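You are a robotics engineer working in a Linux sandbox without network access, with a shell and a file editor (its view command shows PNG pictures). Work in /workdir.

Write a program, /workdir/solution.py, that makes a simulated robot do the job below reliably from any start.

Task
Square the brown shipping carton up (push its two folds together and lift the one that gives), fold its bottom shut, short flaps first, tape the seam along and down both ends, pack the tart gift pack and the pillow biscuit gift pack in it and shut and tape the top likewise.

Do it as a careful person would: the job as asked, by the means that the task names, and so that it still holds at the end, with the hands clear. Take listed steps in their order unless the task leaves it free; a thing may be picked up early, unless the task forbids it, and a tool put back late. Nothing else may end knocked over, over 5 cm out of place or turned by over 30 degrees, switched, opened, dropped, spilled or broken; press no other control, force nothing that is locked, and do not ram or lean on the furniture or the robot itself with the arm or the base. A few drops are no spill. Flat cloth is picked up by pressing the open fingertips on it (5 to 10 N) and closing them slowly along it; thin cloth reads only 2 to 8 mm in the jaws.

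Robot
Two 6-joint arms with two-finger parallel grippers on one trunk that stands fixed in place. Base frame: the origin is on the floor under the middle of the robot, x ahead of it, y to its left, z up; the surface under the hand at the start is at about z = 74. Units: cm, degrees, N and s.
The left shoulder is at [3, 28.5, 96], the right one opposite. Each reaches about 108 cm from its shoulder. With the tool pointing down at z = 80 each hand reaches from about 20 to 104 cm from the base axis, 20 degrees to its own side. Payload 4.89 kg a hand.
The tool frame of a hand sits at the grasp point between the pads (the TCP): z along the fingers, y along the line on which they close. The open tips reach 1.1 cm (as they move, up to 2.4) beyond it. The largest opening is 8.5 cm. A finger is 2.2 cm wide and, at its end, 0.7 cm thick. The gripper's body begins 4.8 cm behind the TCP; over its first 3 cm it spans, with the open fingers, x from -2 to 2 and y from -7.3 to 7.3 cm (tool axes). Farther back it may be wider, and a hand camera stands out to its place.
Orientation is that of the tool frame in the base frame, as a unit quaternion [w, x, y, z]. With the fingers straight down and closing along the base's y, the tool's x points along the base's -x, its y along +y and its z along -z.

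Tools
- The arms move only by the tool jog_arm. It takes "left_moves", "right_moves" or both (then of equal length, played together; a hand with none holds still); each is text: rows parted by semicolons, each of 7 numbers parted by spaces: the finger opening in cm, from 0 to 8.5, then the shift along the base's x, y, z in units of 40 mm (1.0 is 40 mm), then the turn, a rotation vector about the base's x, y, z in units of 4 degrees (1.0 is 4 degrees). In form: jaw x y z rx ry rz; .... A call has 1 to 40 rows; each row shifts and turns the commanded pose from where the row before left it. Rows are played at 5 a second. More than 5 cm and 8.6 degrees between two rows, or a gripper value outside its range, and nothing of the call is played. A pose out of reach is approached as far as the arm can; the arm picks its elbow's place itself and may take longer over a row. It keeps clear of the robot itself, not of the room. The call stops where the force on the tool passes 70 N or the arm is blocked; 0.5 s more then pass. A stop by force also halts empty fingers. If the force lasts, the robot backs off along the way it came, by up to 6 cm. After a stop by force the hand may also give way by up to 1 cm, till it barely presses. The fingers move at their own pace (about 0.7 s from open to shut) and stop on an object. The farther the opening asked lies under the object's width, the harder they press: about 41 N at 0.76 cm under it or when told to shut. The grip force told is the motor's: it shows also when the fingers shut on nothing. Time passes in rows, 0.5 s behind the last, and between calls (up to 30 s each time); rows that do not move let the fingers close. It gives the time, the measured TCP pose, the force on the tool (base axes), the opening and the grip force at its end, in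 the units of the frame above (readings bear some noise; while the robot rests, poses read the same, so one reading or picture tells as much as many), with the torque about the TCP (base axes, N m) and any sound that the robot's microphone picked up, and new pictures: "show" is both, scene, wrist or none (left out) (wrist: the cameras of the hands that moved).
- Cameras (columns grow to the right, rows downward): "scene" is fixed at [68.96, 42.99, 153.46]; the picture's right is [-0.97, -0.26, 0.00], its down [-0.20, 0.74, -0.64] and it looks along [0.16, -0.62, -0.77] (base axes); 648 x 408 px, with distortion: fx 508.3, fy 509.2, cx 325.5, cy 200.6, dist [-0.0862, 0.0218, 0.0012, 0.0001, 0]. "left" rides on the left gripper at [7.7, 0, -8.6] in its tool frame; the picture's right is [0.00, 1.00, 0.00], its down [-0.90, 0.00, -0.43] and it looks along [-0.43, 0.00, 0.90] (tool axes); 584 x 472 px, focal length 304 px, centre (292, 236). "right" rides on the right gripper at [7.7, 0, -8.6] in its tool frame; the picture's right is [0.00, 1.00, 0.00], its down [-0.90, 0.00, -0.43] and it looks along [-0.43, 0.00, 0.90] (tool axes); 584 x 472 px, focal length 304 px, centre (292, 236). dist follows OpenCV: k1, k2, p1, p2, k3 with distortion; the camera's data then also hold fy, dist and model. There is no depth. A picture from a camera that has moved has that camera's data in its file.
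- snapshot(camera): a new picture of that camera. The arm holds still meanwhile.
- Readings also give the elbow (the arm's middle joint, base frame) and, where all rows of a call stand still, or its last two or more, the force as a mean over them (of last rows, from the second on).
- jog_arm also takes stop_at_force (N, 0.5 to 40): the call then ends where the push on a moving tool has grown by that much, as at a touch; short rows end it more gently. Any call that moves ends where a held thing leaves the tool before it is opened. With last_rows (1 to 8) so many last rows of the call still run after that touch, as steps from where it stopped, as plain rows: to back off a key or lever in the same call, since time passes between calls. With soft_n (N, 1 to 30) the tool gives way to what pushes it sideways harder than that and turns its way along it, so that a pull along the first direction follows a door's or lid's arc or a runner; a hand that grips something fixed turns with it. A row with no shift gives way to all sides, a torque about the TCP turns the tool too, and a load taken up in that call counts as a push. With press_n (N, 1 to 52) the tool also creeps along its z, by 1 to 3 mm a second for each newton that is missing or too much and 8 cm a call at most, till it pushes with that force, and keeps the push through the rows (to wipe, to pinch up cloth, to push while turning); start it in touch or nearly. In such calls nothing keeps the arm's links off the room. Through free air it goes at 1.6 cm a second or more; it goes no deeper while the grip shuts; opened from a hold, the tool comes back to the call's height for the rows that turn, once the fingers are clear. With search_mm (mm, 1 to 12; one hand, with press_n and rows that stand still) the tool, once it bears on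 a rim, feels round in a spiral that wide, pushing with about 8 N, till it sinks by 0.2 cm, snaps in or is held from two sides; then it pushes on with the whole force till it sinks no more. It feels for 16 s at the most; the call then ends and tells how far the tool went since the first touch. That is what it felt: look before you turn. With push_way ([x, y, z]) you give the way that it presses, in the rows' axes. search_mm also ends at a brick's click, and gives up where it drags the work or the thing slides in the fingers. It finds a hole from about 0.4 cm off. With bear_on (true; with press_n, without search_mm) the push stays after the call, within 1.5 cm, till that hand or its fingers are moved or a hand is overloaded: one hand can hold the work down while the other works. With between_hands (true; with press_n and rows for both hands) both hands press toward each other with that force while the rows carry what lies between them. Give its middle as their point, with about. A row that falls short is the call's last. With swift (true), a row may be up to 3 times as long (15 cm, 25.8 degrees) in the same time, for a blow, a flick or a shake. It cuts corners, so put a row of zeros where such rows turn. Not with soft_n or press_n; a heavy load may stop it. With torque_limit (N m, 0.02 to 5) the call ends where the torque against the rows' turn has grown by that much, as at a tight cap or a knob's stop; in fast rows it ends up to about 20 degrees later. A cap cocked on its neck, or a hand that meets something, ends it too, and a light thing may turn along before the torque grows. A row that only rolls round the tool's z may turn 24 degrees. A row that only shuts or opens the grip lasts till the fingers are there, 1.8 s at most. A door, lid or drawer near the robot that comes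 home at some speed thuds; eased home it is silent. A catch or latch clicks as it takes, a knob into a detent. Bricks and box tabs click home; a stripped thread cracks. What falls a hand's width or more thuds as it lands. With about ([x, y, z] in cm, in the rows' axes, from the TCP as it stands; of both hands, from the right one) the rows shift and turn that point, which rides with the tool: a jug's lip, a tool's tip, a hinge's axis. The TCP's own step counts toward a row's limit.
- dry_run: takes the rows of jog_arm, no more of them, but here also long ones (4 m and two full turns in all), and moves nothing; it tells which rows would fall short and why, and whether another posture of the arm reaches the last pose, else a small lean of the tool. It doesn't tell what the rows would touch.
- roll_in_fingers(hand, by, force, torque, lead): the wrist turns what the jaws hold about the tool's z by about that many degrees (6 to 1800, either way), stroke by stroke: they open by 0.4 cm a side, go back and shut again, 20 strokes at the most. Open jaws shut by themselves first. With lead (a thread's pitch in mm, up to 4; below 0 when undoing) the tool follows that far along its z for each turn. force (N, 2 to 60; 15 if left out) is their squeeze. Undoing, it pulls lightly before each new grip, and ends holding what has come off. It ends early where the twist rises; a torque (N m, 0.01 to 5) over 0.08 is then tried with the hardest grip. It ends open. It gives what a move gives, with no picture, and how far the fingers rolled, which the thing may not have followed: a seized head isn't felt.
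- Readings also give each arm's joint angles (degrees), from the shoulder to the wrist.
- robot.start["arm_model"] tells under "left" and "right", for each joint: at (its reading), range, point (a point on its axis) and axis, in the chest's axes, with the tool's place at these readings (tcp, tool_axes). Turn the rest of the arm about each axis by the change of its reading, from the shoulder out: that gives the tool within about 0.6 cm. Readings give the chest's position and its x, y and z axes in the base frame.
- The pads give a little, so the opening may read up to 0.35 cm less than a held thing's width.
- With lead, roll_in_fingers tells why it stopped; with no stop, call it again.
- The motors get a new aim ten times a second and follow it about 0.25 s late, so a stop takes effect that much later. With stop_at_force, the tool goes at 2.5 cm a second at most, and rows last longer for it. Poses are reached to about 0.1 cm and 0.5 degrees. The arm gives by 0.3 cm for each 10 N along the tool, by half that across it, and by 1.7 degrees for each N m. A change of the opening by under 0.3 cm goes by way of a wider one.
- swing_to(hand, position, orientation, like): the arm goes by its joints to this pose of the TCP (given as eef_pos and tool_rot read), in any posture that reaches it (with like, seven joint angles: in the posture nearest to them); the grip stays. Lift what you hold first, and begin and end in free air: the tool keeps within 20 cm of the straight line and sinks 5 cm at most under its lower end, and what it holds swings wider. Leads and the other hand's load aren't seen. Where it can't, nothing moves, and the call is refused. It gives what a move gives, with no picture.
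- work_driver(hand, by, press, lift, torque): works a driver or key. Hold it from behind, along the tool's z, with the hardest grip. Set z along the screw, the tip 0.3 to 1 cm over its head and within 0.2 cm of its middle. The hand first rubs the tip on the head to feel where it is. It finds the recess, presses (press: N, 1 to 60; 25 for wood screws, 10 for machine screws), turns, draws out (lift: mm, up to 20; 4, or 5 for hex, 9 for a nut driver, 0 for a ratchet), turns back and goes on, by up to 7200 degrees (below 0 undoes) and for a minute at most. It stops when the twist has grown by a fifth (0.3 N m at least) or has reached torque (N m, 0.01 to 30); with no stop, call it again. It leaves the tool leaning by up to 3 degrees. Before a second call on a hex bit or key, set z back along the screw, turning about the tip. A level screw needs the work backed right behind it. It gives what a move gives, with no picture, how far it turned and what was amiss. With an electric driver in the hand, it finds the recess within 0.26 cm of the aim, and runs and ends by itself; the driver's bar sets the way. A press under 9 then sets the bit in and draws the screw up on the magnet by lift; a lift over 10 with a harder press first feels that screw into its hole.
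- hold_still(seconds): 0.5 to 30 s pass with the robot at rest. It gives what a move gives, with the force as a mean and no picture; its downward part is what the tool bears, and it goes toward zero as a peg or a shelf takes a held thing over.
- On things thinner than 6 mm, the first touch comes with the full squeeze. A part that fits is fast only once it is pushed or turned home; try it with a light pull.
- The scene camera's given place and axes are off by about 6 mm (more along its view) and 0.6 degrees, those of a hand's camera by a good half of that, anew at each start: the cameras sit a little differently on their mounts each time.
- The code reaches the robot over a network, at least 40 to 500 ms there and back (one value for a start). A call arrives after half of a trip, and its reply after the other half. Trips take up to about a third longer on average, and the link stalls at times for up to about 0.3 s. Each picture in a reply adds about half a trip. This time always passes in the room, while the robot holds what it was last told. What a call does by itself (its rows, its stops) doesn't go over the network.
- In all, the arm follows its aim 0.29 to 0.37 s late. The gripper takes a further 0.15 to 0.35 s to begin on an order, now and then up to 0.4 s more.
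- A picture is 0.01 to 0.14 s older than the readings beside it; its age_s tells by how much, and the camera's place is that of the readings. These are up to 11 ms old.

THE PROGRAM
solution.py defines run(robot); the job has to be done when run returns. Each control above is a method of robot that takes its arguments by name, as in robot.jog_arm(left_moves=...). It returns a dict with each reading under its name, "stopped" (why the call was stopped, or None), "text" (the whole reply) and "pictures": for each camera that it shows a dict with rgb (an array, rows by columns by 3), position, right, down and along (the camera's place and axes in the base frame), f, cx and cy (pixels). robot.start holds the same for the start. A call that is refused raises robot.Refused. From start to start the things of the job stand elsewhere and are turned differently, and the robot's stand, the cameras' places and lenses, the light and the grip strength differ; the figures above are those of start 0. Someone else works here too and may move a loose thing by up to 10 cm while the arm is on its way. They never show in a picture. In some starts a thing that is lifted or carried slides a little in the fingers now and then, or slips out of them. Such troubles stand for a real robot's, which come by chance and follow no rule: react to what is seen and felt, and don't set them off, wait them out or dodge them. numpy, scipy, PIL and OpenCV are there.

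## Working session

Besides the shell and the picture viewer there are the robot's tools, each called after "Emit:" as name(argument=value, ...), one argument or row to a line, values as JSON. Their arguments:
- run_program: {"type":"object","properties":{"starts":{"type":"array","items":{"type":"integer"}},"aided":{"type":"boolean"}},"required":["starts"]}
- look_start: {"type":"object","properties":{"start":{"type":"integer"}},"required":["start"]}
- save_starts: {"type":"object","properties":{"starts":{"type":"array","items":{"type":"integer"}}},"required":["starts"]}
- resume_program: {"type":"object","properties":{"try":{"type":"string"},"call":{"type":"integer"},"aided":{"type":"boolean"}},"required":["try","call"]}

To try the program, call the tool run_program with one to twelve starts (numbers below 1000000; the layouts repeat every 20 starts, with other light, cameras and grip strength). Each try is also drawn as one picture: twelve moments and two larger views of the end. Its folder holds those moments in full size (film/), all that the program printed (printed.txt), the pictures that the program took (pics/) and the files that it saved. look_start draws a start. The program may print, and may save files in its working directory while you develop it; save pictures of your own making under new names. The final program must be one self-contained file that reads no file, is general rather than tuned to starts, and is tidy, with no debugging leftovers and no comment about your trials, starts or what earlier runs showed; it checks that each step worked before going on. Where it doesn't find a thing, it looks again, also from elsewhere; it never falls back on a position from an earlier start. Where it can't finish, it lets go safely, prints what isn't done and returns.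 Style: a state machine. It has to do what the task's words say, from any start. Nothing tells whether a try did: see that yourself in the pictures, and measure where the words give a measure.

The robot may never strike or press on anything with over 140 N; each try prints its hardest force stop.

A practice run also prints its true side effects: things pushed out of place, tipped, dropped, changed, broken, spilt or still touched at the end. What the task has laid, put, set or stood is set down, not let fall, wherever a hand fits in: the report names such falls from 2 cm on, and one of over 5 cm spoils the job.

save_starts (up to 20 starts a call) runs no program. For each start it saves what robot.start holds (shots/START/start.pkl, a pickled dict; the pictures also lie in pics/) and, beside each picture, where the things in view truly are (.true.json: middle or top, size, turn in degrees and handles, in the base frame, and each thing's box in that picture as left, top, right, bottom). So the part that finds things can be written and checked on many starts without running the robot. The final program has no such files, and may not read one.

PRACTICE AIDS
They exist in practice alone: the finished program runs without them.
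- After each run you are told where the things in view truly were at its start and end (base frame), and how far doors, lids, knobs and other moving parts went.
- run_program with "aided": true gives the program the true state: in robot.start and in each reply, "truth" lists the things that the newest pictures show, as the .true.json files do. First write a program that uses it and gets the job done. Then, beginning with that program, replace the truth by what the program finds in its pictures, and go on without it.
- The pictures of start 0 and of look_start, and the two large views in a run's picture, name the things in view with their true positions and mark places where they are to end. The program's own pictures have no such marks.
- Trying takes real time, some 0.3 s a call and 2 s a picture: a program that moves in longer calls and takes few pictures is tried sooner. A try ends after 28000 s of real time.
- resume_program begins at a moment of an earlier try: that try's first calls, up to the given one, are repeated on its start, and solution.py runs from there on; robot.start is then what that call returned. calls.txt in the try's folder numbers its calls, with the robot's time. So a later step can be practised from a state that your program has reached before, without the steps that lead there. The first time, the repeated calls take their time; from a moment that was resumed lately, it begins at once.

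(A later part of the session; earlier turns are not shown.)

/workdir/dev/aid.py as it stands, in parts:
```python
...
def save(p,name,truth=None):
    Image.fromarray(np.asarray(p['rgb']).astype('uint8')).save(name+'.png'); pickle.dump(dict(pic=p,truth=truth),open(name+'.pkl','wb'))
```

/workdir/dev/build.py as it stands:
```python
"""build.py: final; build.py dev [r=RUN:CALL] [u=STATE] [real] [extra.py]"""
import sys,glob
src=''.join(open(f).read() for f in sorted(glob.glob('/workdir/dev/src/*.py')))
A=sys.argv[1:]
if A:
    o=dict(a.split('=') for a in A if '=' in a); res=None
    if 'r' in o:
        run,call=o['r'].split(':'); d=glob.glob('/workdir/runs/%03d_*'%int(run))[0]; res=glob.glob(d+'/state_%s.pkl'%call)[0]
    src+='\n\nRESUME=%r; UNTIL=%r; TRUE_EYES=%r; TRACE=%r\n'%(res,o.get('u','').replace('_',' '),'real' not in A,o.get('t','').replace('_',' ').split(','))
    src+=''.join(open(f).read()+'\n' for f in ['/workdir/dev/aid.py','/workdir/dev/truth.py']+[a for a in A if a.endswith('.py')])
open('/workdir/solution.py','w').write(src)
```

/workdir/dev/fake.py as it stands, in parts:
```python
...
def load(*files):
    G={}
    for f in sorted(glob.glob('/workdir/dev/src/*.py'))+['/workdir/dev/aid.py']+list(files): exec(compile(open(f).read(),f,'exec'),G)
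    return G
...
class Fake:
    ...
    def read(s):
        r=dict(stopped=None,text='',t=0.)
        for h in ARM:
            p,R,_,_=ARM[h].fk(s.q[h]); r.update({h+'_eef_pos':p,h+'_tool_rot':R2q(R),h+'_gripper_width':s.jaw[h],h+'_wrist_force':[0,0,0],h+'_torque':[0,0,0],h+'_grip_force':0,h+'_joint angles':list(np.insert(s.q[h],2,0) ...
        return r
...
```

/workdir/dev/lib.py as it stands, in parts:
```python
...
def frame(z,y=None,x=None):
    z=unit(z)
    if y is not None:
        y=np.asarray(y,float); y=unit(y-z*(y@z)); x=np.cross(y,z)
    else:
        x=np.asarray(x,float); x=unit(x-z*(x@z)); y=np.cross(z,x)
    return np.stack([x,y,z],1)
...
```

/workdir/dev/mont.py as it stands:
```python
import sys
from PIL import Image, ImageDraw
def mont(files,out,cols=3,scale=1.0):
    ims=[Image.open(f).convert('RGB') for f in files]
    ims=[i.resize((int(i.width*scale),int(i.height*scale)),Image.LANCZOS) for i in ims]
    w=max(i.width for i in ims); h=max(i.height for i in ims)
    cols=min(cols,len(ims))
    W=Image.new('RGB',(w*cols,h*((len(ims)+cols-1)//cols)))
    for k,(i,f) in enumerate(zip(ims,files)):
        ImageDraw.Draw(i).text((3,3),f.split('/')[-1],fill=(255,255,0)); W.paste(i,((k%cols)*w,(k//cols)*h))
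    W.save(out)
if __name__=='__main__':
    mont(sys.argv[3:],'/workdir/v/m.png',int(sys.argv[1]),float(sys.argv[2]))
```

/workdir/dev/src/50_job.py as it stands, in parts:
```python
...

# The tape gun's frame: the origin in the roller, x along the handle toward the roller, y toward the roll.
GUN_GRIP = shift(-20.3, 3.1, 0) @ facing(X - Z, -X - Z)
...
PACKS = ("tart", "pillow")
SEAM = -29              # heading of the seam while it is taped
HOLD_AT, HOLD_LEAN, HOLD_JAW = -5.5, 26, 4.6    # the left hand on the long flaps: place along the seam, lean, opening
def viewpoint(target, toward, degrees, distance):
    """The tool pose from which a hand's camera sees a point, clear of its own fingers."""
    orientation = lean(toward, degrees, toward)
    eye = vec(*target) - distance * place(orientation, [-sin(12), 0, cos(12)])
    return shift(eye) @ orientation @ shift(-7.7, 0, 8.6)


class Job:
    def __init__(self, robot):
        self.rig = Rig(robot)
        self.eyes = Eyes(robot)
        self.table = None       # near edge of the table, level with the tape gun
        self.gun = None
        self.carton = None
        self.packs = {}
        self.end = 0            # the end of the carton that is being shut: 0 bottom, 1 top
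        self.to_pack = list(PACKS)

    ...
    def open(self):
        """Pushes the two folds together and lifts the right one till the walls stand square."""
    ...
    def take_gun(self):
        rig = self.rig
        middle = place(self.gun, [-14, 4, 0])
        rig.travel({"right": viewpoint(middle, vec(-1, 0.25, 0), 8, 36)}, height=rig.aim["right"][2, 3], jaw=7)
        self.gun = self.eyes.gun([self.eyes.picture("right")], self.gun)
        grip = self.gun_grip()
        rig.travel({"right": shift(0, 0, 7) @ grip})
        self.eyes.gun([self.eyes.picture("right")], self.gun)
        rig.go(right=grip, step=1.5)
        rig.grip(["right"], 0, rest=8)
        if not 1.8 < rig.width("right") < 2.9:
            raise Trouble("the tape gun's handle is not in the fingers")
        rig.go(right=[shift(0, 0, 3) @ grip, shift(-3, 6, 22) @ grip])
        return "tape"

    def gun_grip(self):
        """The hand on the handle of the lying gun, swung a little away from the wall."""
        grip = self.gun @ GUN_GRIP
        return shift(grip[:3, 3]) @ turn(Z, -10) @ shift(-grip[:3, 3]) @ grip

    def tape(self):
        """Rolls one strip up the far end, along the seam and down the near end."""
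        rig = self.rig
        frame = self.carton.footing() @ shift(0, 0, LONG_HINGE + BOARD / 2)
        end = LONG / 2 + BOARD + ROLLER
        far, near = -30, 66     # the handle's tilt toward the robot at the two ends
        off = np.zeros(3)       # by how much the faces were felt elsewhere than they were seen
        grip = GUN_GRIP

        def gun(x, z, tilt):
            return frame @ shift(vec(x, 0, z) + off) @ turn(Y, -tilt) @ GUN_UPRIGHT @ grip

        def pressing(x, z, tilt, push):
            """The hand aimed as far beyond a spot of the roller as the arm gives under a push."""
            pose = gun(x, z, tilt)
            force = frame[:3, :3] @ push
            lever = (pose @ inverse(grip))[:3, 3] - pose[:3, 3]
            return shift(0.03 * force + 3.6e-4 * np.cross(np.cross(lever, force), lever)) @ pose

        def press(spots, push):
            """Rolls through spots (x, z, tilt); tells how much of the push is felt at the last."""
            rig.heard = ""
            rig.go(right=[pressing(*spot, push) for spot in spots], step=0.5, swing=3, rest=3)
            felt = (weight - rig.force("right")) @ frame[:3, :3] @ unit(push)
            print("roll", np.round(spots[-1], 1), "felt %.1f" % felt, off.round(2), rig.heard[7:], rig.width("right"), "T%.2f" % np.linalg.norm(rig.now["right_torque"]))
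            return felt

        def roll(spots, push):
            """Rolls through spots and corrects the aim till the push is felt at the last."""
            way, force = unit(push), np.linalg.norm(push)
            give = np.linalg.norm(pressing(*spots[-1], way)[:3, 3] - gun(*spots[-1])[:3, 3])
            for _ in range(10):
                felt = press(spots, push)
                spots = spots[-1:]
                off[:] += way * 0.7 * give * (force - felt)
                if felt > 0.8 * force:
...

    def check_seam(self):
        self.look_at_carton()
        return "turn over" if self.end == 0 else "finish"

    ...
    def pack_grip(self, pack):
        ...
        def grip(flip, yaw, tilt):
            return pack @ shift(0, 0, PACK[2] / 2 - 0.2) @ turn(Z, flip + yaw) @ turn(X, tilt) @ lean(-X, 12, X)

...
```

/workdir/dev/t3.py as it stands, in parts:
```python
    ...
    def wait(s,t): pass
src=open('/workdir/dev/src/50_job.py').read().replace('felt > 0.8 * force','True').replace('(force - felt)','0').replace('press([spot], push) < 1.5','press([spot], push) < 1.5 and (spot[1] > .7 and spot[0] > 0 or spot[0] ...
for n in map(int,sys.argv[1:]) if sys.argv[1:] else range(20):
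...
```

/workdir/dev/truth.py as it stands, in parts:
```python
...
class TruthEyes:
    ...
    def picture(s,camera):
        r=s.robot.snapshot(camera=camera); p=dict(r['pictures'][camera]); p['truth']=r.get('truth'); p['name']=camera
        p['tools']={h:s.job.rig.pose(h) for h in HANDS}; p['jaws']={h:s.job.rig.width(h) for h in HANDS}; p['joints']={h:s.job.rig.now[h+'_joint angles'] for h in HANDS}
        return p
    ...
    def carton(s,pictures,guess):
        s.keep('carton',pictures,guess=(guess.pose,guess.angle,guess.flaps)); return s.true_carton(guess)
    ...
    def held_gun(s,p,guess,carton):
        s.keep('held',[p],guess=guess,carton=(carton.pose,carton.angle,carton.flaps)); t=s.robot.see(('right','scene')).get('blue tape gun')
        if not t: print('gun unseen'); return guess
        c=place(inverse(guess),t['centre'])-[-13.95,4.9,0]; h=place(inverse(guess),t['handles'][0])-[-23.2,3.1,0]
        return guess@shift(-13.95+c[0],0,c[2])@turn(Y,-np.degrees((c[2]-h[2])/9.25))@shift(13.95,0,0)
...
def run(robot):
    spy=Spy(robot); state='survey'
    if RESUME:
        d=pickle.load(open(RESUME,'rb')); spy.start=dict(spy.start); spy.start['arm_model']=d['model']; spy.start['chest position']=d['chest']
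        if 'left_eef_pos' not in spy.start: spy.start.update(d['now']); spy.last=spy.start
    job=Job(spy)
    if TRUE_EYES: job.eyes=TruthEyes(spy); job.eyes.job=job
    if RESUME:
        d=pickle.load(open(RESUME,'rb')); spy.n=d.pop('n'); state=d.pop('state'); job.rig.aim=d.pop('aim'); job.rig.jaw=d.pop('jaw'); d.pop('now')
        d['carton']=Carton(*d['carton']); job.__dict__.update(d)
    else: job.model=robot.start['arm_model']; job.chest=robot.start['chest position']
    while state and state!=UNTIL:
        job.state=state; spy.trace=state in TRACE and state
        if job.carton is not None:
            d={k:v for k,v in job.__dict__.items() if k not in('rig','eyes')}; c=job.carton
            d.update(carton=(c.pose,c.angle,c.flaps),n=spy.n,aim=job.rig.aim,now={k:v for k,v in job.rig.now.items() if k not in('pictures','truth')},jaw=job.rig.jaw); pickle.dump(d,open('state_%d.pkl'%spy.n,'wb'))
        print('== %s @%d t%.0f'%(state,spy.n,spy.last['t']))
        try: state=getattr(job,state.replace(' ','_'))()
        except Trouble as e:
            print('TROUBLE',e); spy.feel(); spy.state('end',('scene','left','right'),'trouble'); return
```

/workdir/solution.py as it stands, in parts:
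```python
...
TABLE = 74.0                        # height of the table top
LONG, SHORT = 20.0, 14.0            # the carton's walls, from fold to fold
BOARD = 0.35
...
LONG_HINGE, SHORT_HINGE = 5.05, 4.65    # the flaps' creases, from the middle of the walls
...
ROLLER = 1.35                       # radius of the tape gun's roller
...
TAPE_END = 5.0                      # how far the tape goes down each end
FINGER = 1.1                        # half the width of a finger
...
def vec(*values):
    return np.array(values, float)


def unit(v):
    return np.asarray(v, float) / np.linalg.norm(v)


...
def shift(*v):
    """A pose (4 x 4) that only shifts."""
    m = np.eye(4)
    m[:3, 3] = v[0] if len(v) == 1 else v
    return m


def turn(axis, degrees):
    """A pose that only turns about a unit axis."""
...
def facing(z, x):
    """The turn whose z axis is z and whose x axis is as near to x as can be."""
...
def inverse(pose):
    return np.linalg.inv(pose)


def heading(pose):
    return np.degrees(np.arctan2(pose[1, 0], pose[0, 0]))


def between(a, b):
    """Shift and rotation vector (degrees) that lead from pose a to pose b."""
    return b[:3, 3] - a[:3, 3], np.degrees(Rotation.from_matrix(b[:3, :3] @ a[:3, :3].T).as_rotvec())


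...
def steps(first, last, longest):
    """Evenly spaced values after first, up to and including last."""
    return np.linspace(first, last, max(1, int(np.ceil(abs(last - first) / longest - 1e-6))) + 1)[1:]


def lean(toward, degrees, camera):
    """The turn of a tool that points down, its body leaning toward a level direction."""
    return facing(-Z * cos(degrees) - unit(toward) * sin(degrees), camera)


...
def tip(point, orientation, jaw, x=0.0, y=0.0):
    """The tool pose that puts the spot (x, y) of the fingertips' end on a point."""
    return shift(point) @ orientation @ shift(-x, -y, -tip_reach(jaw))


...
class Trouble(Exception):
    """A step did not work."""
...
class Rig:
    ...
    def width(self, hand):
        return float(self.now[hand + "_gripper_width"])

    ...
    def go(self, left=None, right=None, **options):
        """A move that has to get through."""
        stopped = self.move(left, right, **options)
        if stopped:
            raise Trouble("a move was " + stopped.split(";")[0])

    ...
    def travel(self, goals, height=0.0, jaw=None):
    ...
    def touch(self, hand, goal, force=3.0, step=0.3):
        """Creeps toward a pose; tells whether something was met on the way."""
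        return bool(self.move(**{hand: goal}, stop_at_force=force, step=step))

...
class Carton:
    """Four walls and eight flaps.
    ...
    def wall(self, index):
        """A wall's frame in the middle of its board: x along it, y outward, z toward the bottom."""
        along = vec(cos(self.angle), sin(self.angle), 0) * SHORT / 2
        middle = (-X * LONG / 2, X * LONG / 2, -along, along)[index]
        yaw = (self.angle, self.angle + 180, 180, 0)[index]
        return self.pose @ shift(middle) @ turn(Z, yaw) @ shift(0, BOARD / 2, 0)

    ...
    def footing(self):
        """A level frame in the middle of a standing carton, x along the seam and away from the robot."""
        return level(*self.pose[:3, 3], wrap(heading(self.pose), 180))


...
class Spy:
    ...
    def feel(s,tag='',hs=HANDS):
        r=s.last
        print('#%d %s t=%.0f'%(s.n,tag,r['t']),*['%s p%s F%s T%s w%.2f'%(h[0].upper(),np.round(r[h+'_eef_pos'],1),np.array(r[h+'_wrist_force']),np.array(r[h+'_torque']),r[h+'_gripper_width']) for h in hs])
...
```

View /workdir/runs/023_start11/film.png

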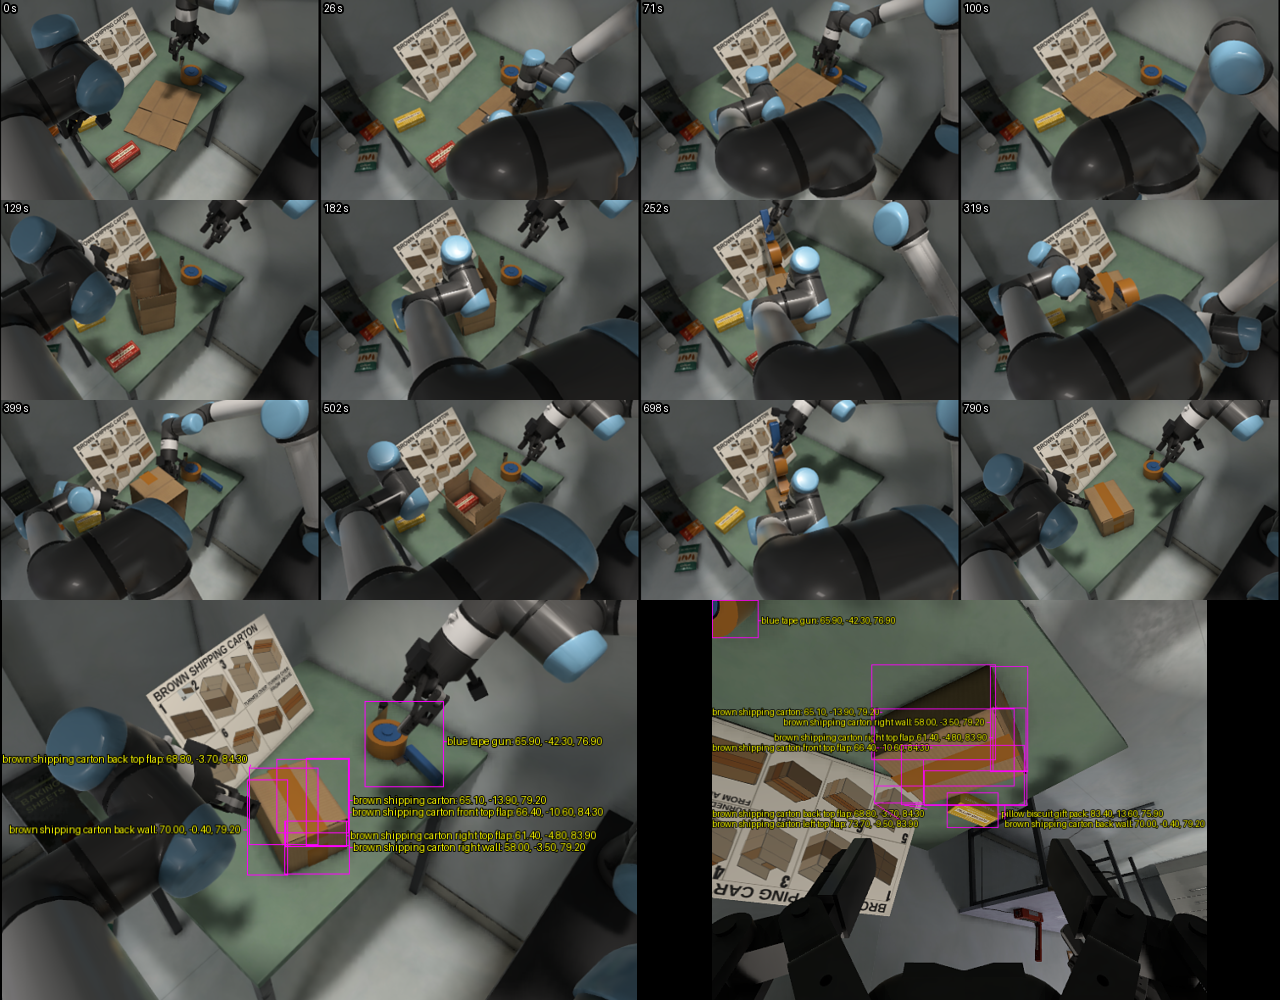

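```bash
cd /workdir; ls runs/023_start11/pics | tr '\n' ' ' | cut -c1-900; echo; sed -n 170,190p runs/023_start11/calls.txt | cut -c1-200; python3 - <<'E'
import pickle,numpy as np
from PIL import Image
import sys; sys.path.insert(0,'/workdir/dev')
fs=['see_162_pack','see_167_pack','see_176_pack','see_178_pack','see_184_pack','see_191_carton']
for f in fs:
    d=pickle.load(open('/workdir/runs/023_start11/'+f+'.pkl','rb')); p=d['pictures'][0]
    Image.fromarray(np.asarray(p['rgb']).astype('uint8')).save('/workdir/v/%s.png'%f)
    print(f,[(t['name'],t['centre'],t['yaw'],t.get('size')) for t in p['truth'] if 'pack' in t['name']], p['tools']['left'][:3,3].round(1), p['tools']['left'][:3,1].round(2))
from mont import mont
mont(['/workdir/v/%s.png'%f for f in fs],'/workdir/v/m.png',3,0.75)
E
```

```text
077_left.json 077_left.png 078_right.json 078_right.png 092_left.json 092_left.png 093_right.json 093_right.png 096_right.json 096_right.png 098_right.json 098_right.png 105_left.json 105_left.png 106_right.json 106_right.png 107_scene.json 107_scene.png 166_left.json 166_left.png 167_right.json 167_right.png 177_left.json 177_left.png 178_right.json 178_right.png 188_left.json 188_left.png 189_right.json 189_right.png 195_left.json 195_left.png 196_right.json 196_right.png 198_left.json 198_left.png 200_left.json 200_left.png 206_left.json 206_left.png 212_left.json 212_left.png 213_right.json 213_right.png 216_left.json 216_left.png 218_left.json 218_left.png 224_left.json 224_left.png 231_left.json 231_left.png 232_right.json 232_right.png 241_left.json 241_left.png 242_right.json 242_right.png 254_left.json 254_left.png 255_right.json 255_right.png 257_right.json 257_right.png 259_ri

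170 486.5 s jog_arm
171 491.3 s jog_arm
172 497.3 s jog_arm
173 497.6 s snapshot
174 498.2 s snapshot
175 501.5 s jog_arm
176 501.8 s snapshot
177 507.6 s jog_arm
178 507.9 s snapshot
179 510.6 s jog_arm
180 514.1 s jog_arm
181 516.8 s jog_arm
182 519.2 s jog_arm
183 522.6 s jog_arm
184 523.0 s snapshot
185 526.6 s jog_arm
186 532.4 s jog_arm
187 535.6 s jog_arm
188 541.0 s jog_arm
189 547.7 s jog_arm
190 548.2 s snapshot
see_162_pack [('tart gift pack', [59.3, 15.3, 75.9], 84.0, [12.5, 5.6, 3.8]), ('pillow biscuit gift pack', [83.4, 13.9, 75.9], 75.0, [12.5, 5.6, 3.8])] [59.4 15.3 84.6] [ 0.99 -0.1   0.  ]
see_167_pack [('tart gift pack', [68.2, -8.3, 92.9], -96.0, [12.5, 5.6, 3.8]), ('pillow biscuit gift pack', [83.4, 13.9, 75.9], 75.0, [12.5, 5.6, 3.8])] [67.5 -8.1 95. ] [-0.94  0.09 -0.34]
see_176_pack [('tart gift pack', [71.5, -8.5, 76.6], -93.0, [12.5, 5.6, 3.8]), ('pillow biscuit gift pack', [83.4, 13.9, 75.9], 75.0, [12.5, 5.6, 3.8])] [76.4 16.5 97.4] [0.34 0.94 0.  ]
see_178_pack [('tart gift pack', [71.5, -8.5, 76.6], -93.0, [12.5, 5.6, 3.8]), ('pillow biscuit gift pack', [83.4, 13.9, 75.9], 75.0, [12.5, 5.6, 3.8])] [83.3 14.  84.6] [-1.    0.05 -0.  ]
see_184_pack [('tart gift pack', [71.5, -8.5, 76.6], -93.0, [12.5, 5.6, 3.8]), ('pillow biscuit gift pack', [83.4, 13.6, 75.9], 95.0, [12.5, 5.6, 3.8])] [65.  -7.6 94.4] [-0.99  0.11 -0.  ]
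see_191_carton [('tart gift pack', [71.5, -8.5, 76.6], -93.0, [12.5, 5.6, 3.8]), ('pillow biscuit gift pack', [83.4, 13.6, 75.9], 95.0, [12.5, 5.6, 3.8])] [ 60.   12.1 106.7] [0.96 0.28 0.  ]
```

View /workdir/v/m.png

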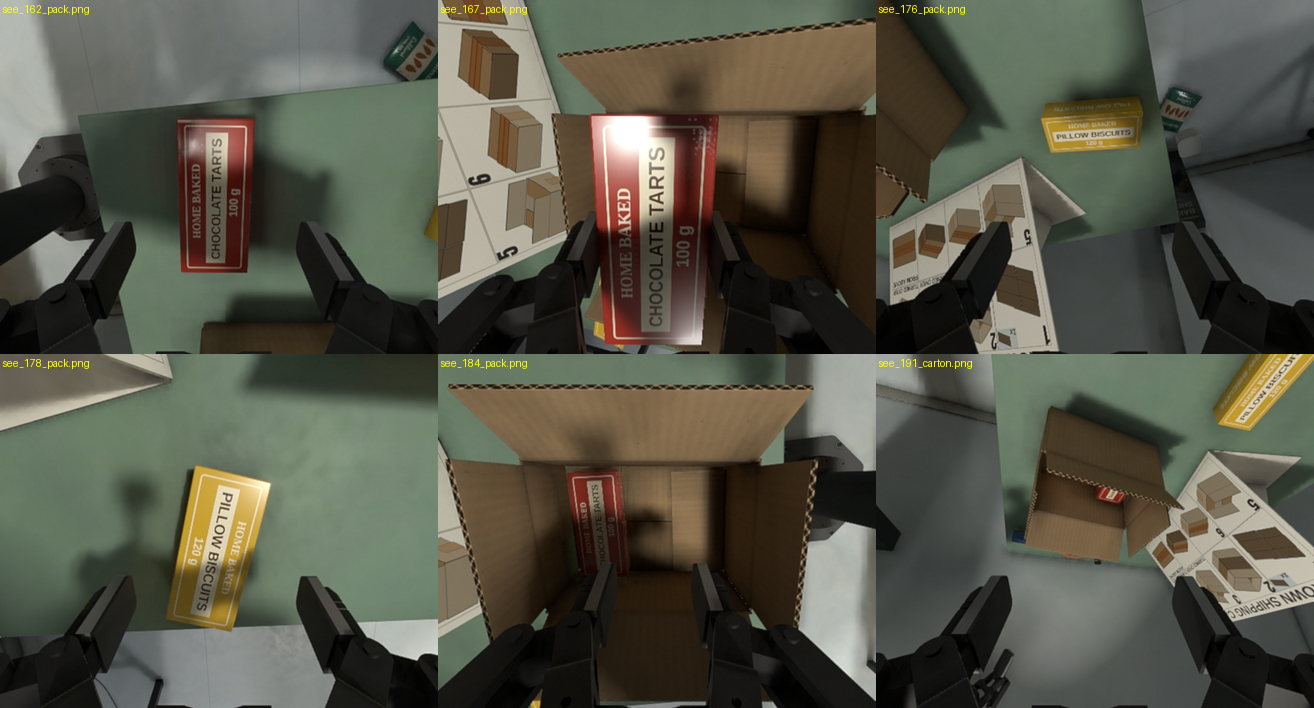

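```bash
cd /workdir; cat runs/023_start11/printed.txt | cut -c1-220 | awk '/== tape/{p=1} /== put gun/{p=0} p'
```

```text
== tape @75 t229
grip 20.8 (array([ 0.09, -0.  ,  0.29]), array([ 0.  , -4.03, -0.  ]))
roll [ 11.7  -5.  -30. ] felt 3.3 [0.8 0.  0. ]  2.21 T0.64
roll [ 11.7  -5.  -30. ] felt 4.4 [0.57 0.   0.  ]  2.21 T0.79
roll [ 11.7  -5.  -30. ] felt 5.1 [0.46 0.   0.  ]  2.21 T0.85
roll [ 11.7  -3.  -30. ] felt 4.9 [0.41 0.   0.  ] rip 2.21 T1.00
roll [ 11.7  -1.1 -30. ] felt 5.1 [0.34 0.   0.  ] rip 2.21 T1.07
roll [ 11.7  -0.3 -30. ] felt 4.8 [0.29 0.   0.  ] rip 2.21 T0.99
roll [ 11.7   0.2 -30. ] felt 5.0 [0.29 0.   0.  ]  2.21 T1.02
roll [ 11.7   0.6 -30. ] felt 4.7 [0.29 0.   0.  ]  2.21 T0.91
roll [ 11.7   1.  -30. ] felt 4.1 [0.29 0.   0.  ] rip 2.21 T0.37
roll [ 11.7   1.5 -30. ] felt 2.2 [0.29 0.   0.  ]  2.21 T0.43
roll [ 11.7   2.  -30. ] felt 0.3 [0.29 0.   0.  ]  2.21 T0.14
roll [  9.9   1.4 -10. ] felt 6.5 [0.29 0.   1.15]  2.21 T0.50
roll [ 7.5  1.4 -8.5] felt 8.7 [0.29 0.   1.1 ] rip 2.21 T0.38
roll [ 5.   1.4 -6. ] felt 3.7 [0.29 0.   1.15] rip 2.21 T0.23
roll [ 5.   1.4 -6. ] felt 7.2 [0.29 0.   1.01]  2.21 T0.31
roll [ 2.5  1.4 -3.5] felt 10.4 [0.29 0.   0.99] rip, rip 2.21 T0.33
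roll [-1.   1.4  0. ] felt 9.7 [0.29 0.   1.09] rip, rip 2.21 T0.17
roll [-4.   1.4 24.8] felt 8.8 [0.29 0.   1.15] rip 2.21 T0.56
roll [-6.5  1.4 45.4] felt 5.6 [0.29 0.   1.21] rip, rip 2.21 T0.56
roll [-6.5  1.4 45.4] felt 7.7 [0.29 0.   1.06] rip 2.21 T0.59
roll [-9.   1.4 66. ] felt 5.3 [0.29 0.   1.08] rip, rip 2.21 T0.72
roll [-9.   1.4 66. ] felt 6.8 [0.29 0.   0.84]  2.21 T0.87
roll [-10.    1.4  66. ] felt 6.8 [0.29 0.   0.77]  2.21 T0.97
roll [-10.5   1.4  66. ] felt 7.0 [0.29 0.   0.77] rip 2.21 T1.07
roll [-11.    1.4  66. ] felt 6.1 [0.29 0.   0.77]  2.21 T0.86
roll [-11.5   1.4  66. ] felt 6.0 [0.29 0.   0.77]  2.21 T0.83
roll [-12.    1.4  66. ] felt 4.8 [0.29 0.   0.77]  2.21 T0.07
roll [-12.5   1.4  66. ] felt 0.2 [0.29 0.   0.77]  2.21 T0.41
roll [-11.7  -0.7  66. ] felt 5.5 [-0.76  0.    0.77] rip 2.21 T1.05
roll [-11.7  -2.8  66. ] felt 11.0 [-0.75  0.    0.77]  2.21 T0.69
roll [-11.7  -5.   66. ] felt 0.6 [-1.13  0.    0.77]  2.24 T0.40
roll [-11.7  -5.   66. ] felt -0.3 [-0.78  0.    0.77]  2.24 T0.39
roll [-11.7  -5.   66. ] felt -0.5 [-0.36  0.    0.77]  2.24 T0.39
roll [-11.7  -5.   66. ] felt 1.8 [0.06 0.   0.77]  2.24 T0.59
roll [-11.7  -5.   66. ] felt 5.3 [0.34 0.   0.77] rip 2.24 T0.77
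  !121  heard: snap
== tape @218 t653
grip 20.8 (array([ 0.12, -0.  ,  0.17]), array([ 0.  , -1.74,  0.  ]))
roll [ 11.7  -5.  -30. ] felt 0.4 [0.8 0.  0. ]  2.2 T0.21
roll [ 11.7  -5.  -30. ] felt 4.2 [0.28 0.   0.  ] rip 2.2 T0.70
roll [ 11.7  -5.  -30. ] felt 5.3 [0.14 0.   0.  ]  2.2 T0.89
roll [ 11.7  -3.  -30. ] felt 4.9 [0.11 0.   0.  ] rip 2.2 T0.94
roll [ 11.7  -1.1 -30. ] felt 4.6 [0.04 0.   0.  ] rip 2.2 T0.91
roll [ 11.7  -0.3 -30. ] felt 5.6 [-0.06  0.    0.  ]  2.2 T1.01
roll [ 11.7   0.2 -30. ] felt 3.8 [-0.06  0.    0.  ] rip 2.2 T0.10
roll [ 11.7   0.6 -30. ] felt 0.0 [-0.06  0.    0.  ]  2.2 T0.12
roll [  9.9   1.4 -10. ] felt 9.9 [-0.06  0.   -0.2 ]  2.2 T0.47
roll [ 7.5  1.4 -8.5] felt 6.6 [-0.06  0.   -0.09] rip 2.2 T0.26
roll [ 5.   1.4 -6. ] felt 9.5 [-0.06  0.   -0.13] rip, rip 2.2 T0.34
roll [ 2.5  1.4 -3.5] felt 10.9 [-0.06  0.   -0.06] rip 2.2 T0.34
roll [-1.   1.4  0. ] felt 4.0 [-0.06  0.    0.06] rip, rip 2.2 T0.27
roll [-1.   1.4  0. ] felt 6.2 [-0.06  0.   -0.04]  2.2 T0.25
roll [-4.   1.4 24.8] felt 11.2 [-0.06  0.   -0.08] rip, rip 2.2 T0.54
roll [-6.5  1.4 45.4] felt 7.4 [-0.06  0.    0.07] rip 2.2 T0.79
roll [-9.   1.4 66. ] felt 7.2 [-0.06  0.    0.06] rip, rip 2.2 T0.90
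roll [-10.    1.4  66. ] felt 8.2 [-0.06  0.    0.03]  2.23 T1.03
roll [-10.5   1.4  66. ] felt 5.5 [-0.06  0.    0.03]  2.2 T0.32
roll [-11.    1.4  66. ] felt 0.4 [-0.06  0.    0.03]  2.2 T0.39
roll [-11.7  -0.7  66. ] felt 6.0 [0.39 0.   0.03] rip 2.2 T0.83
roll [-11.7  -2.8  66. ] felt 13.8 [0.36 0.   0.03]  2.2 T1.05
roll [-11.7  -5.   66. ] felt -0.1 [-0.22  0.    0.03]  2.28 T0.35
roll [-11.7  -5.   66. ] felt -0.1 [0.18 0.   0.03]  2.22 T0.37
roll [-11.7  -5.   66. ] felt -0.1 [0.58 0.   0.03]  2.22 T0.36
roll [-11.7  -5.   66. ] felt 1.8 [0.98 0.   0.03]  2.22 T0.48
  !255  heard: snap, rip
roll [-11.7  -5.   66. ] felt 7.6 [1.25 0.   0.03] snap, rip 2.22 T0.81
  !256  heard: rip, snap
```

```bash
cd /workdir/dev; python3 - <<'E'
import re
s=open('src/50_job.py').read()
a=s.index('    def gun_grip(self):'); b=s.index('    def check_seam(self):')
new='''    def gun_grip(self):
        """The hand on the handle of the lying gun, swung a little away from the wall."""
        grip = self.gun @ GUN_GRIP
        swing = np.clip(GUN_HEADING - heading(self.gun), -10, 0)
        return shift(grip[:3, 3]) @ turn(Z, swing) @ shift(-grip[:3, 3]) @ grip

    def tape_far_end(self):
        """Starts the strip on the far wall and rolls it up over the edge."""
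        rig = self.rig
        roller = self.roller = Roller(rig, self.carton)
        rig.travel({"right": roller.hand(5, 6, 0)}, height=rig.aim["right"][2, 3])
        rig.go(right=roller.hand(4, 3.2, 0), rest=4)
        held = self.eyes.held_gun(self.eyes.picture("left"), rig.pose("right") @ inverse(GUN_GRIP), self.carton)
        roller.grip = inverse(held) @ rig.pose("right")
        print("grip", rig.now["right_grip_force"], between(GUN_GRIP, roller.grip))
        roller.off[0] = 0.8
        roller.hover([(END + 0.6, 2.8, 0), (END + 0.8, -1, -10), (END + 0.3, -TAPE_END, FAR_TILT)], step=1.5, rest=4)
        roller.weight = rig.force("right")
        for z in (-TAPE_END, -3, -1.1):
            roller.roll([(END, z, FAR_TILT)], -WALL_PUSH * X)
        edge = roller.roll_off([(END, z, FAR_TILT) for z in np.arange(-0.3, 4, 0.45)], -WALL_PUSH * X)
        roller.off[2] += edge[1] - 0.8
        roller.hover([(END - 0.6, 1.7, FAR_TILT + 8), (9.9, 1.9, -10)], step=0.5)
        roller.roll([(9.9, ROLLER, -10)], -SEAM_PUSH * Z)
        return "tape seam"

    def tape_seam(self):
        """Rolls the strip along the seam; once it holds the flaps, the left hand makes way."""
        rig, roller = self.rig, self.roller
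        roller.along_seam(9.9, 7.5, 5, 2.5)
        aside = roller.frame @ tip(vec(-2, 5.3, 0), lean(Y, 35, Y), 5.2, x=FINGER)
        lifted = shift(0, 0, 2.5) @ rig.aim["left"]
        rig.go(left=[lifted, shift(roller.frame[:3, :3] @ vec(-2, 7, 1)) @ lifted, shift(0, 0, 2) @ aside], jaw=5.2)
        rig.go(left=shift(0, 0, -0.55) @ aside, step=0.5, rest=2)
        roller.along_seam(2.5, -1, -4, -6.5, -9)
        return "tape near end"

    def tape_near_end(self):
        """Rolls the strip over the near edge and down the wall, and cuts it."""
        rig, roller = self.rig, self.roller
        edge = roller.roll_off([(x, ROLLER, NEAR_TILT) for x in np.arange(-10, -15, -0.5)], -SEAM_PUSH * Z)
        roller.off[0] += edge[0] + 11.45
        roller.hover([(-END - 0.6, 0.5, NEAR_TILT), (-END - 0.6, -1.6, NEAR_TILT)], step=0.5)
        for z in (-1.6, -3.2, -TAPE_END):
            roller.roll([(-END, z, NEAR_TILT)], WALL_PUSH * X)
        roller.hover([(-END, -TAPE_END, 30)], swing=3)
        roller.hover([(-END - 4, -TAPE_END, 30), (-END - 9, -2, 30)], step=1.0)
        rig.go(left=shift(0, 0, 4) @ rig.aim["left"], jaw=6, step=1.0)
        return "put gun back"

    def put_gun_back(self):
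        rig = self.rig
        rig.travel({"left": viewpoint(self.carton.pose[:3, 3], vec(-0.3, 1, 0), 35, 44)})
        swing = heading(self.gun_grip() @ inverse(GUN_GRIP)) - heading(self.gun)
        self.gun = self.gun @ shift(GUN_MIDDLE) @ turn(Z, swing) @ shift(-GUN_MIDDLE)
        grip = self.gun @ GUN_GRIP
        rig.go(right=shift(0, -8, 4) @ rig.aim["right"])
        rig.travel({"right": shift(0, 0, 3) @ grip}, height=TABLE + 32)
        rig.touch("right", shift(0, 0, -1) @ grip, force=3)
        rig.grip(["right"], 7)
        rig.go(right=shift(0, 0, 10) @ rig.aim["right"], step=1.5)
        return "check seam"

'''
s=s[:a]+new+s[b:]
s=s.replace('''shift(-3, 6, 22) @ grip])
        return "tape"''','''shift(-3, 6, 22) @ grip])
        return "tape far end"''')
a=s.index('# The tape gun'); b=s.index('PACKS =')
s=s[:a]+s[b:]
s=s.replace("        self.gun = None\n","        self.gun = None\n        self.roller = None\n")
s=s.replace("PACK[2] / 2 - 0.2","PACK_GRIP").replace('SEAM = -29 ','PACK_GRIP = 1.2         # height of the grip above the middle of a pack\nSEAM = -29 ')
open('src/50_job.py','w').write(s)
open('src/45_roller.py','w').write('''# ---------------------------------------------------------------- guiding the tape gun

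# The tape gun's frame: the origin in the roller, x along the handle toward the roller, y toward the roll.
GUN_MIDDLE = vec(-13.95, 4.9, 0)
GUN_GRIP = shift(-20.3, 3.1, 0) @ facing(X - Z, -X - Z)
GUN_UPRIGHT = facing(-Y, -Z)
GUN_HEADING = -8                    # the lying gun is taken and laid at this heading or less, to clear the wall
END = LONG / 2 + BOARD + ROLLER     # where the roller is on an end wall
FAR_TILT, NEAR_TILT = -30, 66       # the handle's tilt toward the robot at the two ends
WALL_PUSH, SEAM_PUSH = 5.6, 7.5     # N


class Roller:
    """Rolls the held tape gun over the carton by feel.

    A spot is (x, z, tilt): the roller's place along the seam and above it, and the handle's tilt.
    """

    def __init__(self, rig, carton):
        self.rig = rig
        self.frame = carton.footing() @ shift(0, 0, LONG_HINGE + BOARD / 2)
        self.grip = GUN_GRIP
        self.off = np.zeros(3)      # by how much the faces were felt elsewhere than they were seen
        self.weight = np.zeros(3)

    def hand(self, x, z, tilt):
        return self.frame @ shift(vec(x, 0, z) + self.off) @ turn(Y, -tilt) @ GUN_UPRIGHT @ self.grip

    def pressing(self, spot, push):
        """The hand aimed as far beyond a spot as the arm gives under a push."""
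        pose = self.hand(*spot)
        force = self.frame[:3, :3] @ push
        lever = (pose @ inverse(self.grip))[:3, 3] - pose[:3, 3]
        return shift(0.03 * force + 3.6e-4 * np.cross(np.cross(lever, force), lever)) @ pose

    def hover(self, spots, **options):
        self.rig.go(right=[self.hand(*spot) for spot in spots], **options)

    def press(self, spots, push):
        """Rolls through spots; tells how much of the push is felt at the last."""
        rig = self.rig
        rig.heard = ""
        rig.go(right=[self.pressing(spot, push) for spot in spots], step=0.5, swing=3, rest=3)
        felt = (self.weight - rig.force("right")) @ self.frame[:3, :3]
        print("roll", np.round(spots[-1], 1), felt.round(1), self.off.round(2), rig.heard[7:], rig.width("right"), "T%.2f" % np.linalg.norm(rig.now["right_torque"]))
        return felt @ unit(push)

    def roll(self, spots, push):
        """Rolls through spots and corrects the aim till the push is felt at the last."""
        way, force = unit(push), np.linalg.norm(push)
        give = np.linalg.norm(self.pressing(spots[-1], way)[:3, 3] - self.hand(*spots[-1])[:3, 3])
        for _ in range(10):
            felt = self.press(spots, push)
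            spots = spots[-1:]
            self.off += way * 0.7 * give * (force - felt)
            if felt > 0.8 * force:
                return
        raise Trouble("the roller does not meet the carton")

    def roll_off(self, spots, push):
        """Rolls on till the roller runs over an edge; gives the spot where it did."""
        for spot in spots:
            if self.press([spot], push) < 1.5:
                return spot
        raise Trouble("the carton's edge was not felt")

    def along_seam(self, *stops):
        for first, last in zip(stops, stops[1:]):
            self.roll([(x, ROLLER, np.interp(-x, [-9, 1, 9], [-10, 0, NEAR_TILT])) for x in steps(first, last, 0.5)],
                      -SEAM_PUSH * Z)


''')
t=open('truth.py').read()
t=t.replace("d['carton']=Carton(*d['carton']); job.__dict__.update(d)","""d['carton']=Carton(*d['carton']); r=d.pop('roller',None); job.__dict__.update(d); state={'tape':'tape far end'}.get(state,state)
        if r: job.roller=Roller(job.rig,job.carton); job.roller.__dict__.update(r)""")
t=t.replace("d.update(carton=(c.pose,c.angle,c.flaps),n=spy.n","d.update(roller=job.roller and {k:v for k,v in job.roller.__dict__.items() if k!='rig'},carton=(c.pose,c.angle,c.flaps),n=spy.n")
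open('truth.py','w').write(t)
E
python3 build.py dev r=23:218 u=turn_over; grep RESUME= ../solution.py; sed -n 215,220p ../runs/023_start11/calls.txt; head -3 ../runs/023_start11/calls.txt; wc -l ../runs/023_start11/calls.txt
```

```text
RESUME='/workdir/runs/023_start11/state_218.pkl'; UNTIL='turn over'; TRUE_EYES=True; TRACE=['']
215 643.8 s snapshot
216 646.0 s jog_arm
217 649.5 s jog_arm
218 652.6 s jog_arm
219 657.6 s jog_arm
220 659.7 s jog_arm
1 3.2 s jog_arm
2 3.6 s snapshot
3 4.2 s snapshot
267 ../runs/023_start11/calls.txt
```

Emit:
resume_program(
  try="023_start11",
  call=218,
  aided=true,
)

```text
start 11: the program ran to its end; ended at 681 s after 22 calls; force stops 6, the hardest at 106 N; side effects: parcel leaflet is still touched; picture: runs/024_start11/film.png
truly, at the start (base frame, cm): brown shipping carton middle [60.9, -6.2, 74.2], turned -71.0 degrees; tart gift pack middle [59.3, 15.3, 75.9], turned 84.0 degrees; brown shipping carton inside top [56.6, -7.6, 81.3], turned -71.0 degrees; pillow biscuit gift pack middle [83.4, 13.9, 75.9], turned 75.0 degrees; brown shipping carton back wall middle [65.3, -19.4, 75.1], turned to 178.0 degrees (shut 90.0, open 0.0); brown shipping carton back bottom flap middle [57.1, -22.2, 75.1], turned to 0.0 degrees (shut 90.0, open 0.0); brown shipping carton back top flap middle [73.5, -16.7, 75.1], turned to 0.0 degrees (shut 90.0, open 0.0); blue tape gun middle [64.3, -39.5, 76.9], turned 2.0 degrees; brown shipping carton front bottom flap middle [52.7, -8.9, 74.2], turned to 0.0 degrees (shut 90.0, open 0.0); brown shipping carton left wall middle [59.9, -3.3, 74.8], turned to 2.0 degrees (shut 90.0, open 0.0); brown shipping carton left bottom flap middle [52.1, -6.0, 74.8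], turned to 0.0 degrees (shut 90.0, open 0.0); brown shipping carton front top flap middle [69.0, -3.4, 74.2], turned to 0.0 degrees (shut 90.0, open 0.0); brown shipping carton left top flap middle [67.7, -0.7, 74.8], turned to 0.0 degrees (shut 90.0, open 0.0); carton leaflet middle [99.6, -18.2, 87.3], turned -79.0 degrees
truly, at the end (base frame, cm): brown shipping carton middle [57.8, -16.4, 84.3], turned 83.0 degrees; tart gift pack middle [59.3, 15.3, 75.9], turned 84.0 degrees; pillow biscuit gift pack middle [83.4, 13.9, 75.9], turned 75.0 degrees; carton leaflet middle [80.0, -24.8, 87.3], turned -83.0 degrees; brown shipping carton left bottom flap middle [63.4, -9.8, 91.0], turned to 86.9 degrees (shut 90.0, open 0.0); brown shipping carton front bottom flap middle [65.4, -14.4, 84.4], turned to 51.6 degrees (shut 90.0, open 0.0); brown shipping carton back bottom flap middle [66.2, -5.6, 84.4], turned to 51.6 degrees (shut 90.0, open 0.0); brown shipping carton left wall middle [58.6, -9.3, 94.5], turned to 89.9 degrees (shut 90.0, open 0.0); brown shipping carton back wall middle [59.3, -2.1, 84.4], turned to 90.1 degrees (shut 90.0, open 0.0); brown shipping carton left top flap middle [50.5, -8.5, 93.4], turned to 18.5 degrees (shut 90.0, open 0.0); brown shipping carton right wall middle [58.6, -9.2, 74.2], turned to 89.9 degrees (shut 90.0, open 0.0); brown shipping carton front top flap middle [49.3, -15.5, 84.3], turned to 0.4 degrees (shut 90.0, open 0.0); blue tape gun middle [63.2, -40.5, 76.9], turned -24.0 degrees; brown shipping carton back top flap middle [50.7, -1.3, 84.4], turned to 0.6 degrees (shut 90.0, open 0.0); brown shipping carton right top flap middle [50.4, -8.4, 74.2], turned to 1.2 degrees (shut 90.0, open 0.0)
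truly, parts that move: brown shipping carton back wall turns from 90 (shut) to 0 (open) degrees: 178 at the start, 87.4 to 178 on the way, 90.1 at the end; brown shipping carton back bottom flap turns from 90 (shut) to 0 (open) degrees: 0 at the start, -1.4 to 89 on the way, 51.6 at the end; brown shipping carton back top flap turns from 90 (shut) to 0 (open) degrees: 0 at the start, 0 to 3.8 on the way, 0.6 at the end; brown shipping carton front bottom flap turns from 90 (shut) to 0 (open) degrees: 0 at the start, -1.4 to 90.3 on the way, 51.6 at the end; brown shipping carton left wall turns from 90 (shut) to 0 (open) degrees: 2 at the start, 2 to 92.6 on the way, 89.9 at the end; brown shipping carton left bottom flap turns from 90 (shut) to 0 (open) degrees: 0 at the start, 0 to 90 on the way, 86.9 at the end; brown shipping carton front top flap turns from 90 (shut) to 0 (open) degrees: 0 at the start, -0.2 to 1.4 on the way, 0.4 at the end; brown shipping carton left top flap turns from 90 (shut) to 0 (open) degrees: 0 at the start, 0 to 18.8 on the way, 18.5 at the end
== tape far end @218 t631
gun unseen
grip 15.2 (array([-0., -0.,  0.]), array([0., 0., 0.]))
  !224  right hand out of reach, approached as far as the arm can: row 17 (row 17: joint 3 at its end (1 is at the shoulder); short by 1.4 cm and 3.0 degrees)
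roll [ 11.7  -5.  -30. ] [-14.5 -14.  -56.9] [0.8 0.  0. ]  0.0 T2.10
roll [ 11.7  -3.  -30. ] [  5.1  -1.5 -20.4] [1.69 0.   0.  ]  0.0 T1.14
roll [ 11.7  -3.  -30. ] [ -7.2  -1.7 -18.9] [0.62 0.   0.  ]  0.0 T1.22
roll [ 11.7  -1.1 -30. ] [ 0.3 -0.4  0.1] [0.79 0.   0.  ]  0.0 T0.06
roll [ 11.7  -1.1 -30. ] [ 0.3 -0.2 -0.2] [0.19 0.   0.  ]  0.0 T0.02
roll [ 11.7  -1.1 -30. ] [-0.6 -1.2 -1.7] [-0.39  0.    0.  ]  0.0 T0.08
roll [ 11.7  -1.1 -30. ] [-1.2 -1.2 -1.3] [-0.89  0.    0.  ]  0.0 T0.05
roll [ 11.7  -1.1 -30. ] [-2.2 -0.5 -3.4] [-1.34  0.    0.  ]  0.0 T0.11
roll [ 11.7  -1.1 -30. ] [-2.1 -0.9 -3.5] [-1.68  0.    0.  ]  0.0 T0.08
roll [ 11.7  -1.1 -30. ] [-2.3 -0.4 -3.4] [-2.03  0.    0.  ]  0.0 T0.09
roll [ 11.7  -1.1 -30. ] [-2.7 -0.6 -4.8] [-2.37  0.    0.  ]  0.0 T0.14
roll [ 11.7  -1.1 -30. ] [-2.1 -0.5 -4. ] [-2.66  0.    0.  ]  0.0 T0.07
roll [ 11.7  -1.1 -30. ] [-2.3 -0.2 -4.9] [-3.  0.  0.]  0.0 T0.17
TROUBLE the roller does not meet the carton
#237  t=678 L p[ 49.1 -20.3 126.2] F[ 0.5 -0.7  0. ] T[ 0.02  0.   -0.03] w4.57 R p[ 86.  -15.   99.8] F[ 0.9 -1.3  5.8] T[-0.1   0.11  0.09] w0.00
#240 end: ang [89.9] Bb=52 Bt=1 Fb=52 Lb=87 Lt=18 Rb=87 Rt=1 K [58.6 -9.3 84.4] x[ 0.  0. -1.] z[ 1.  -0.1  0. ]
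```

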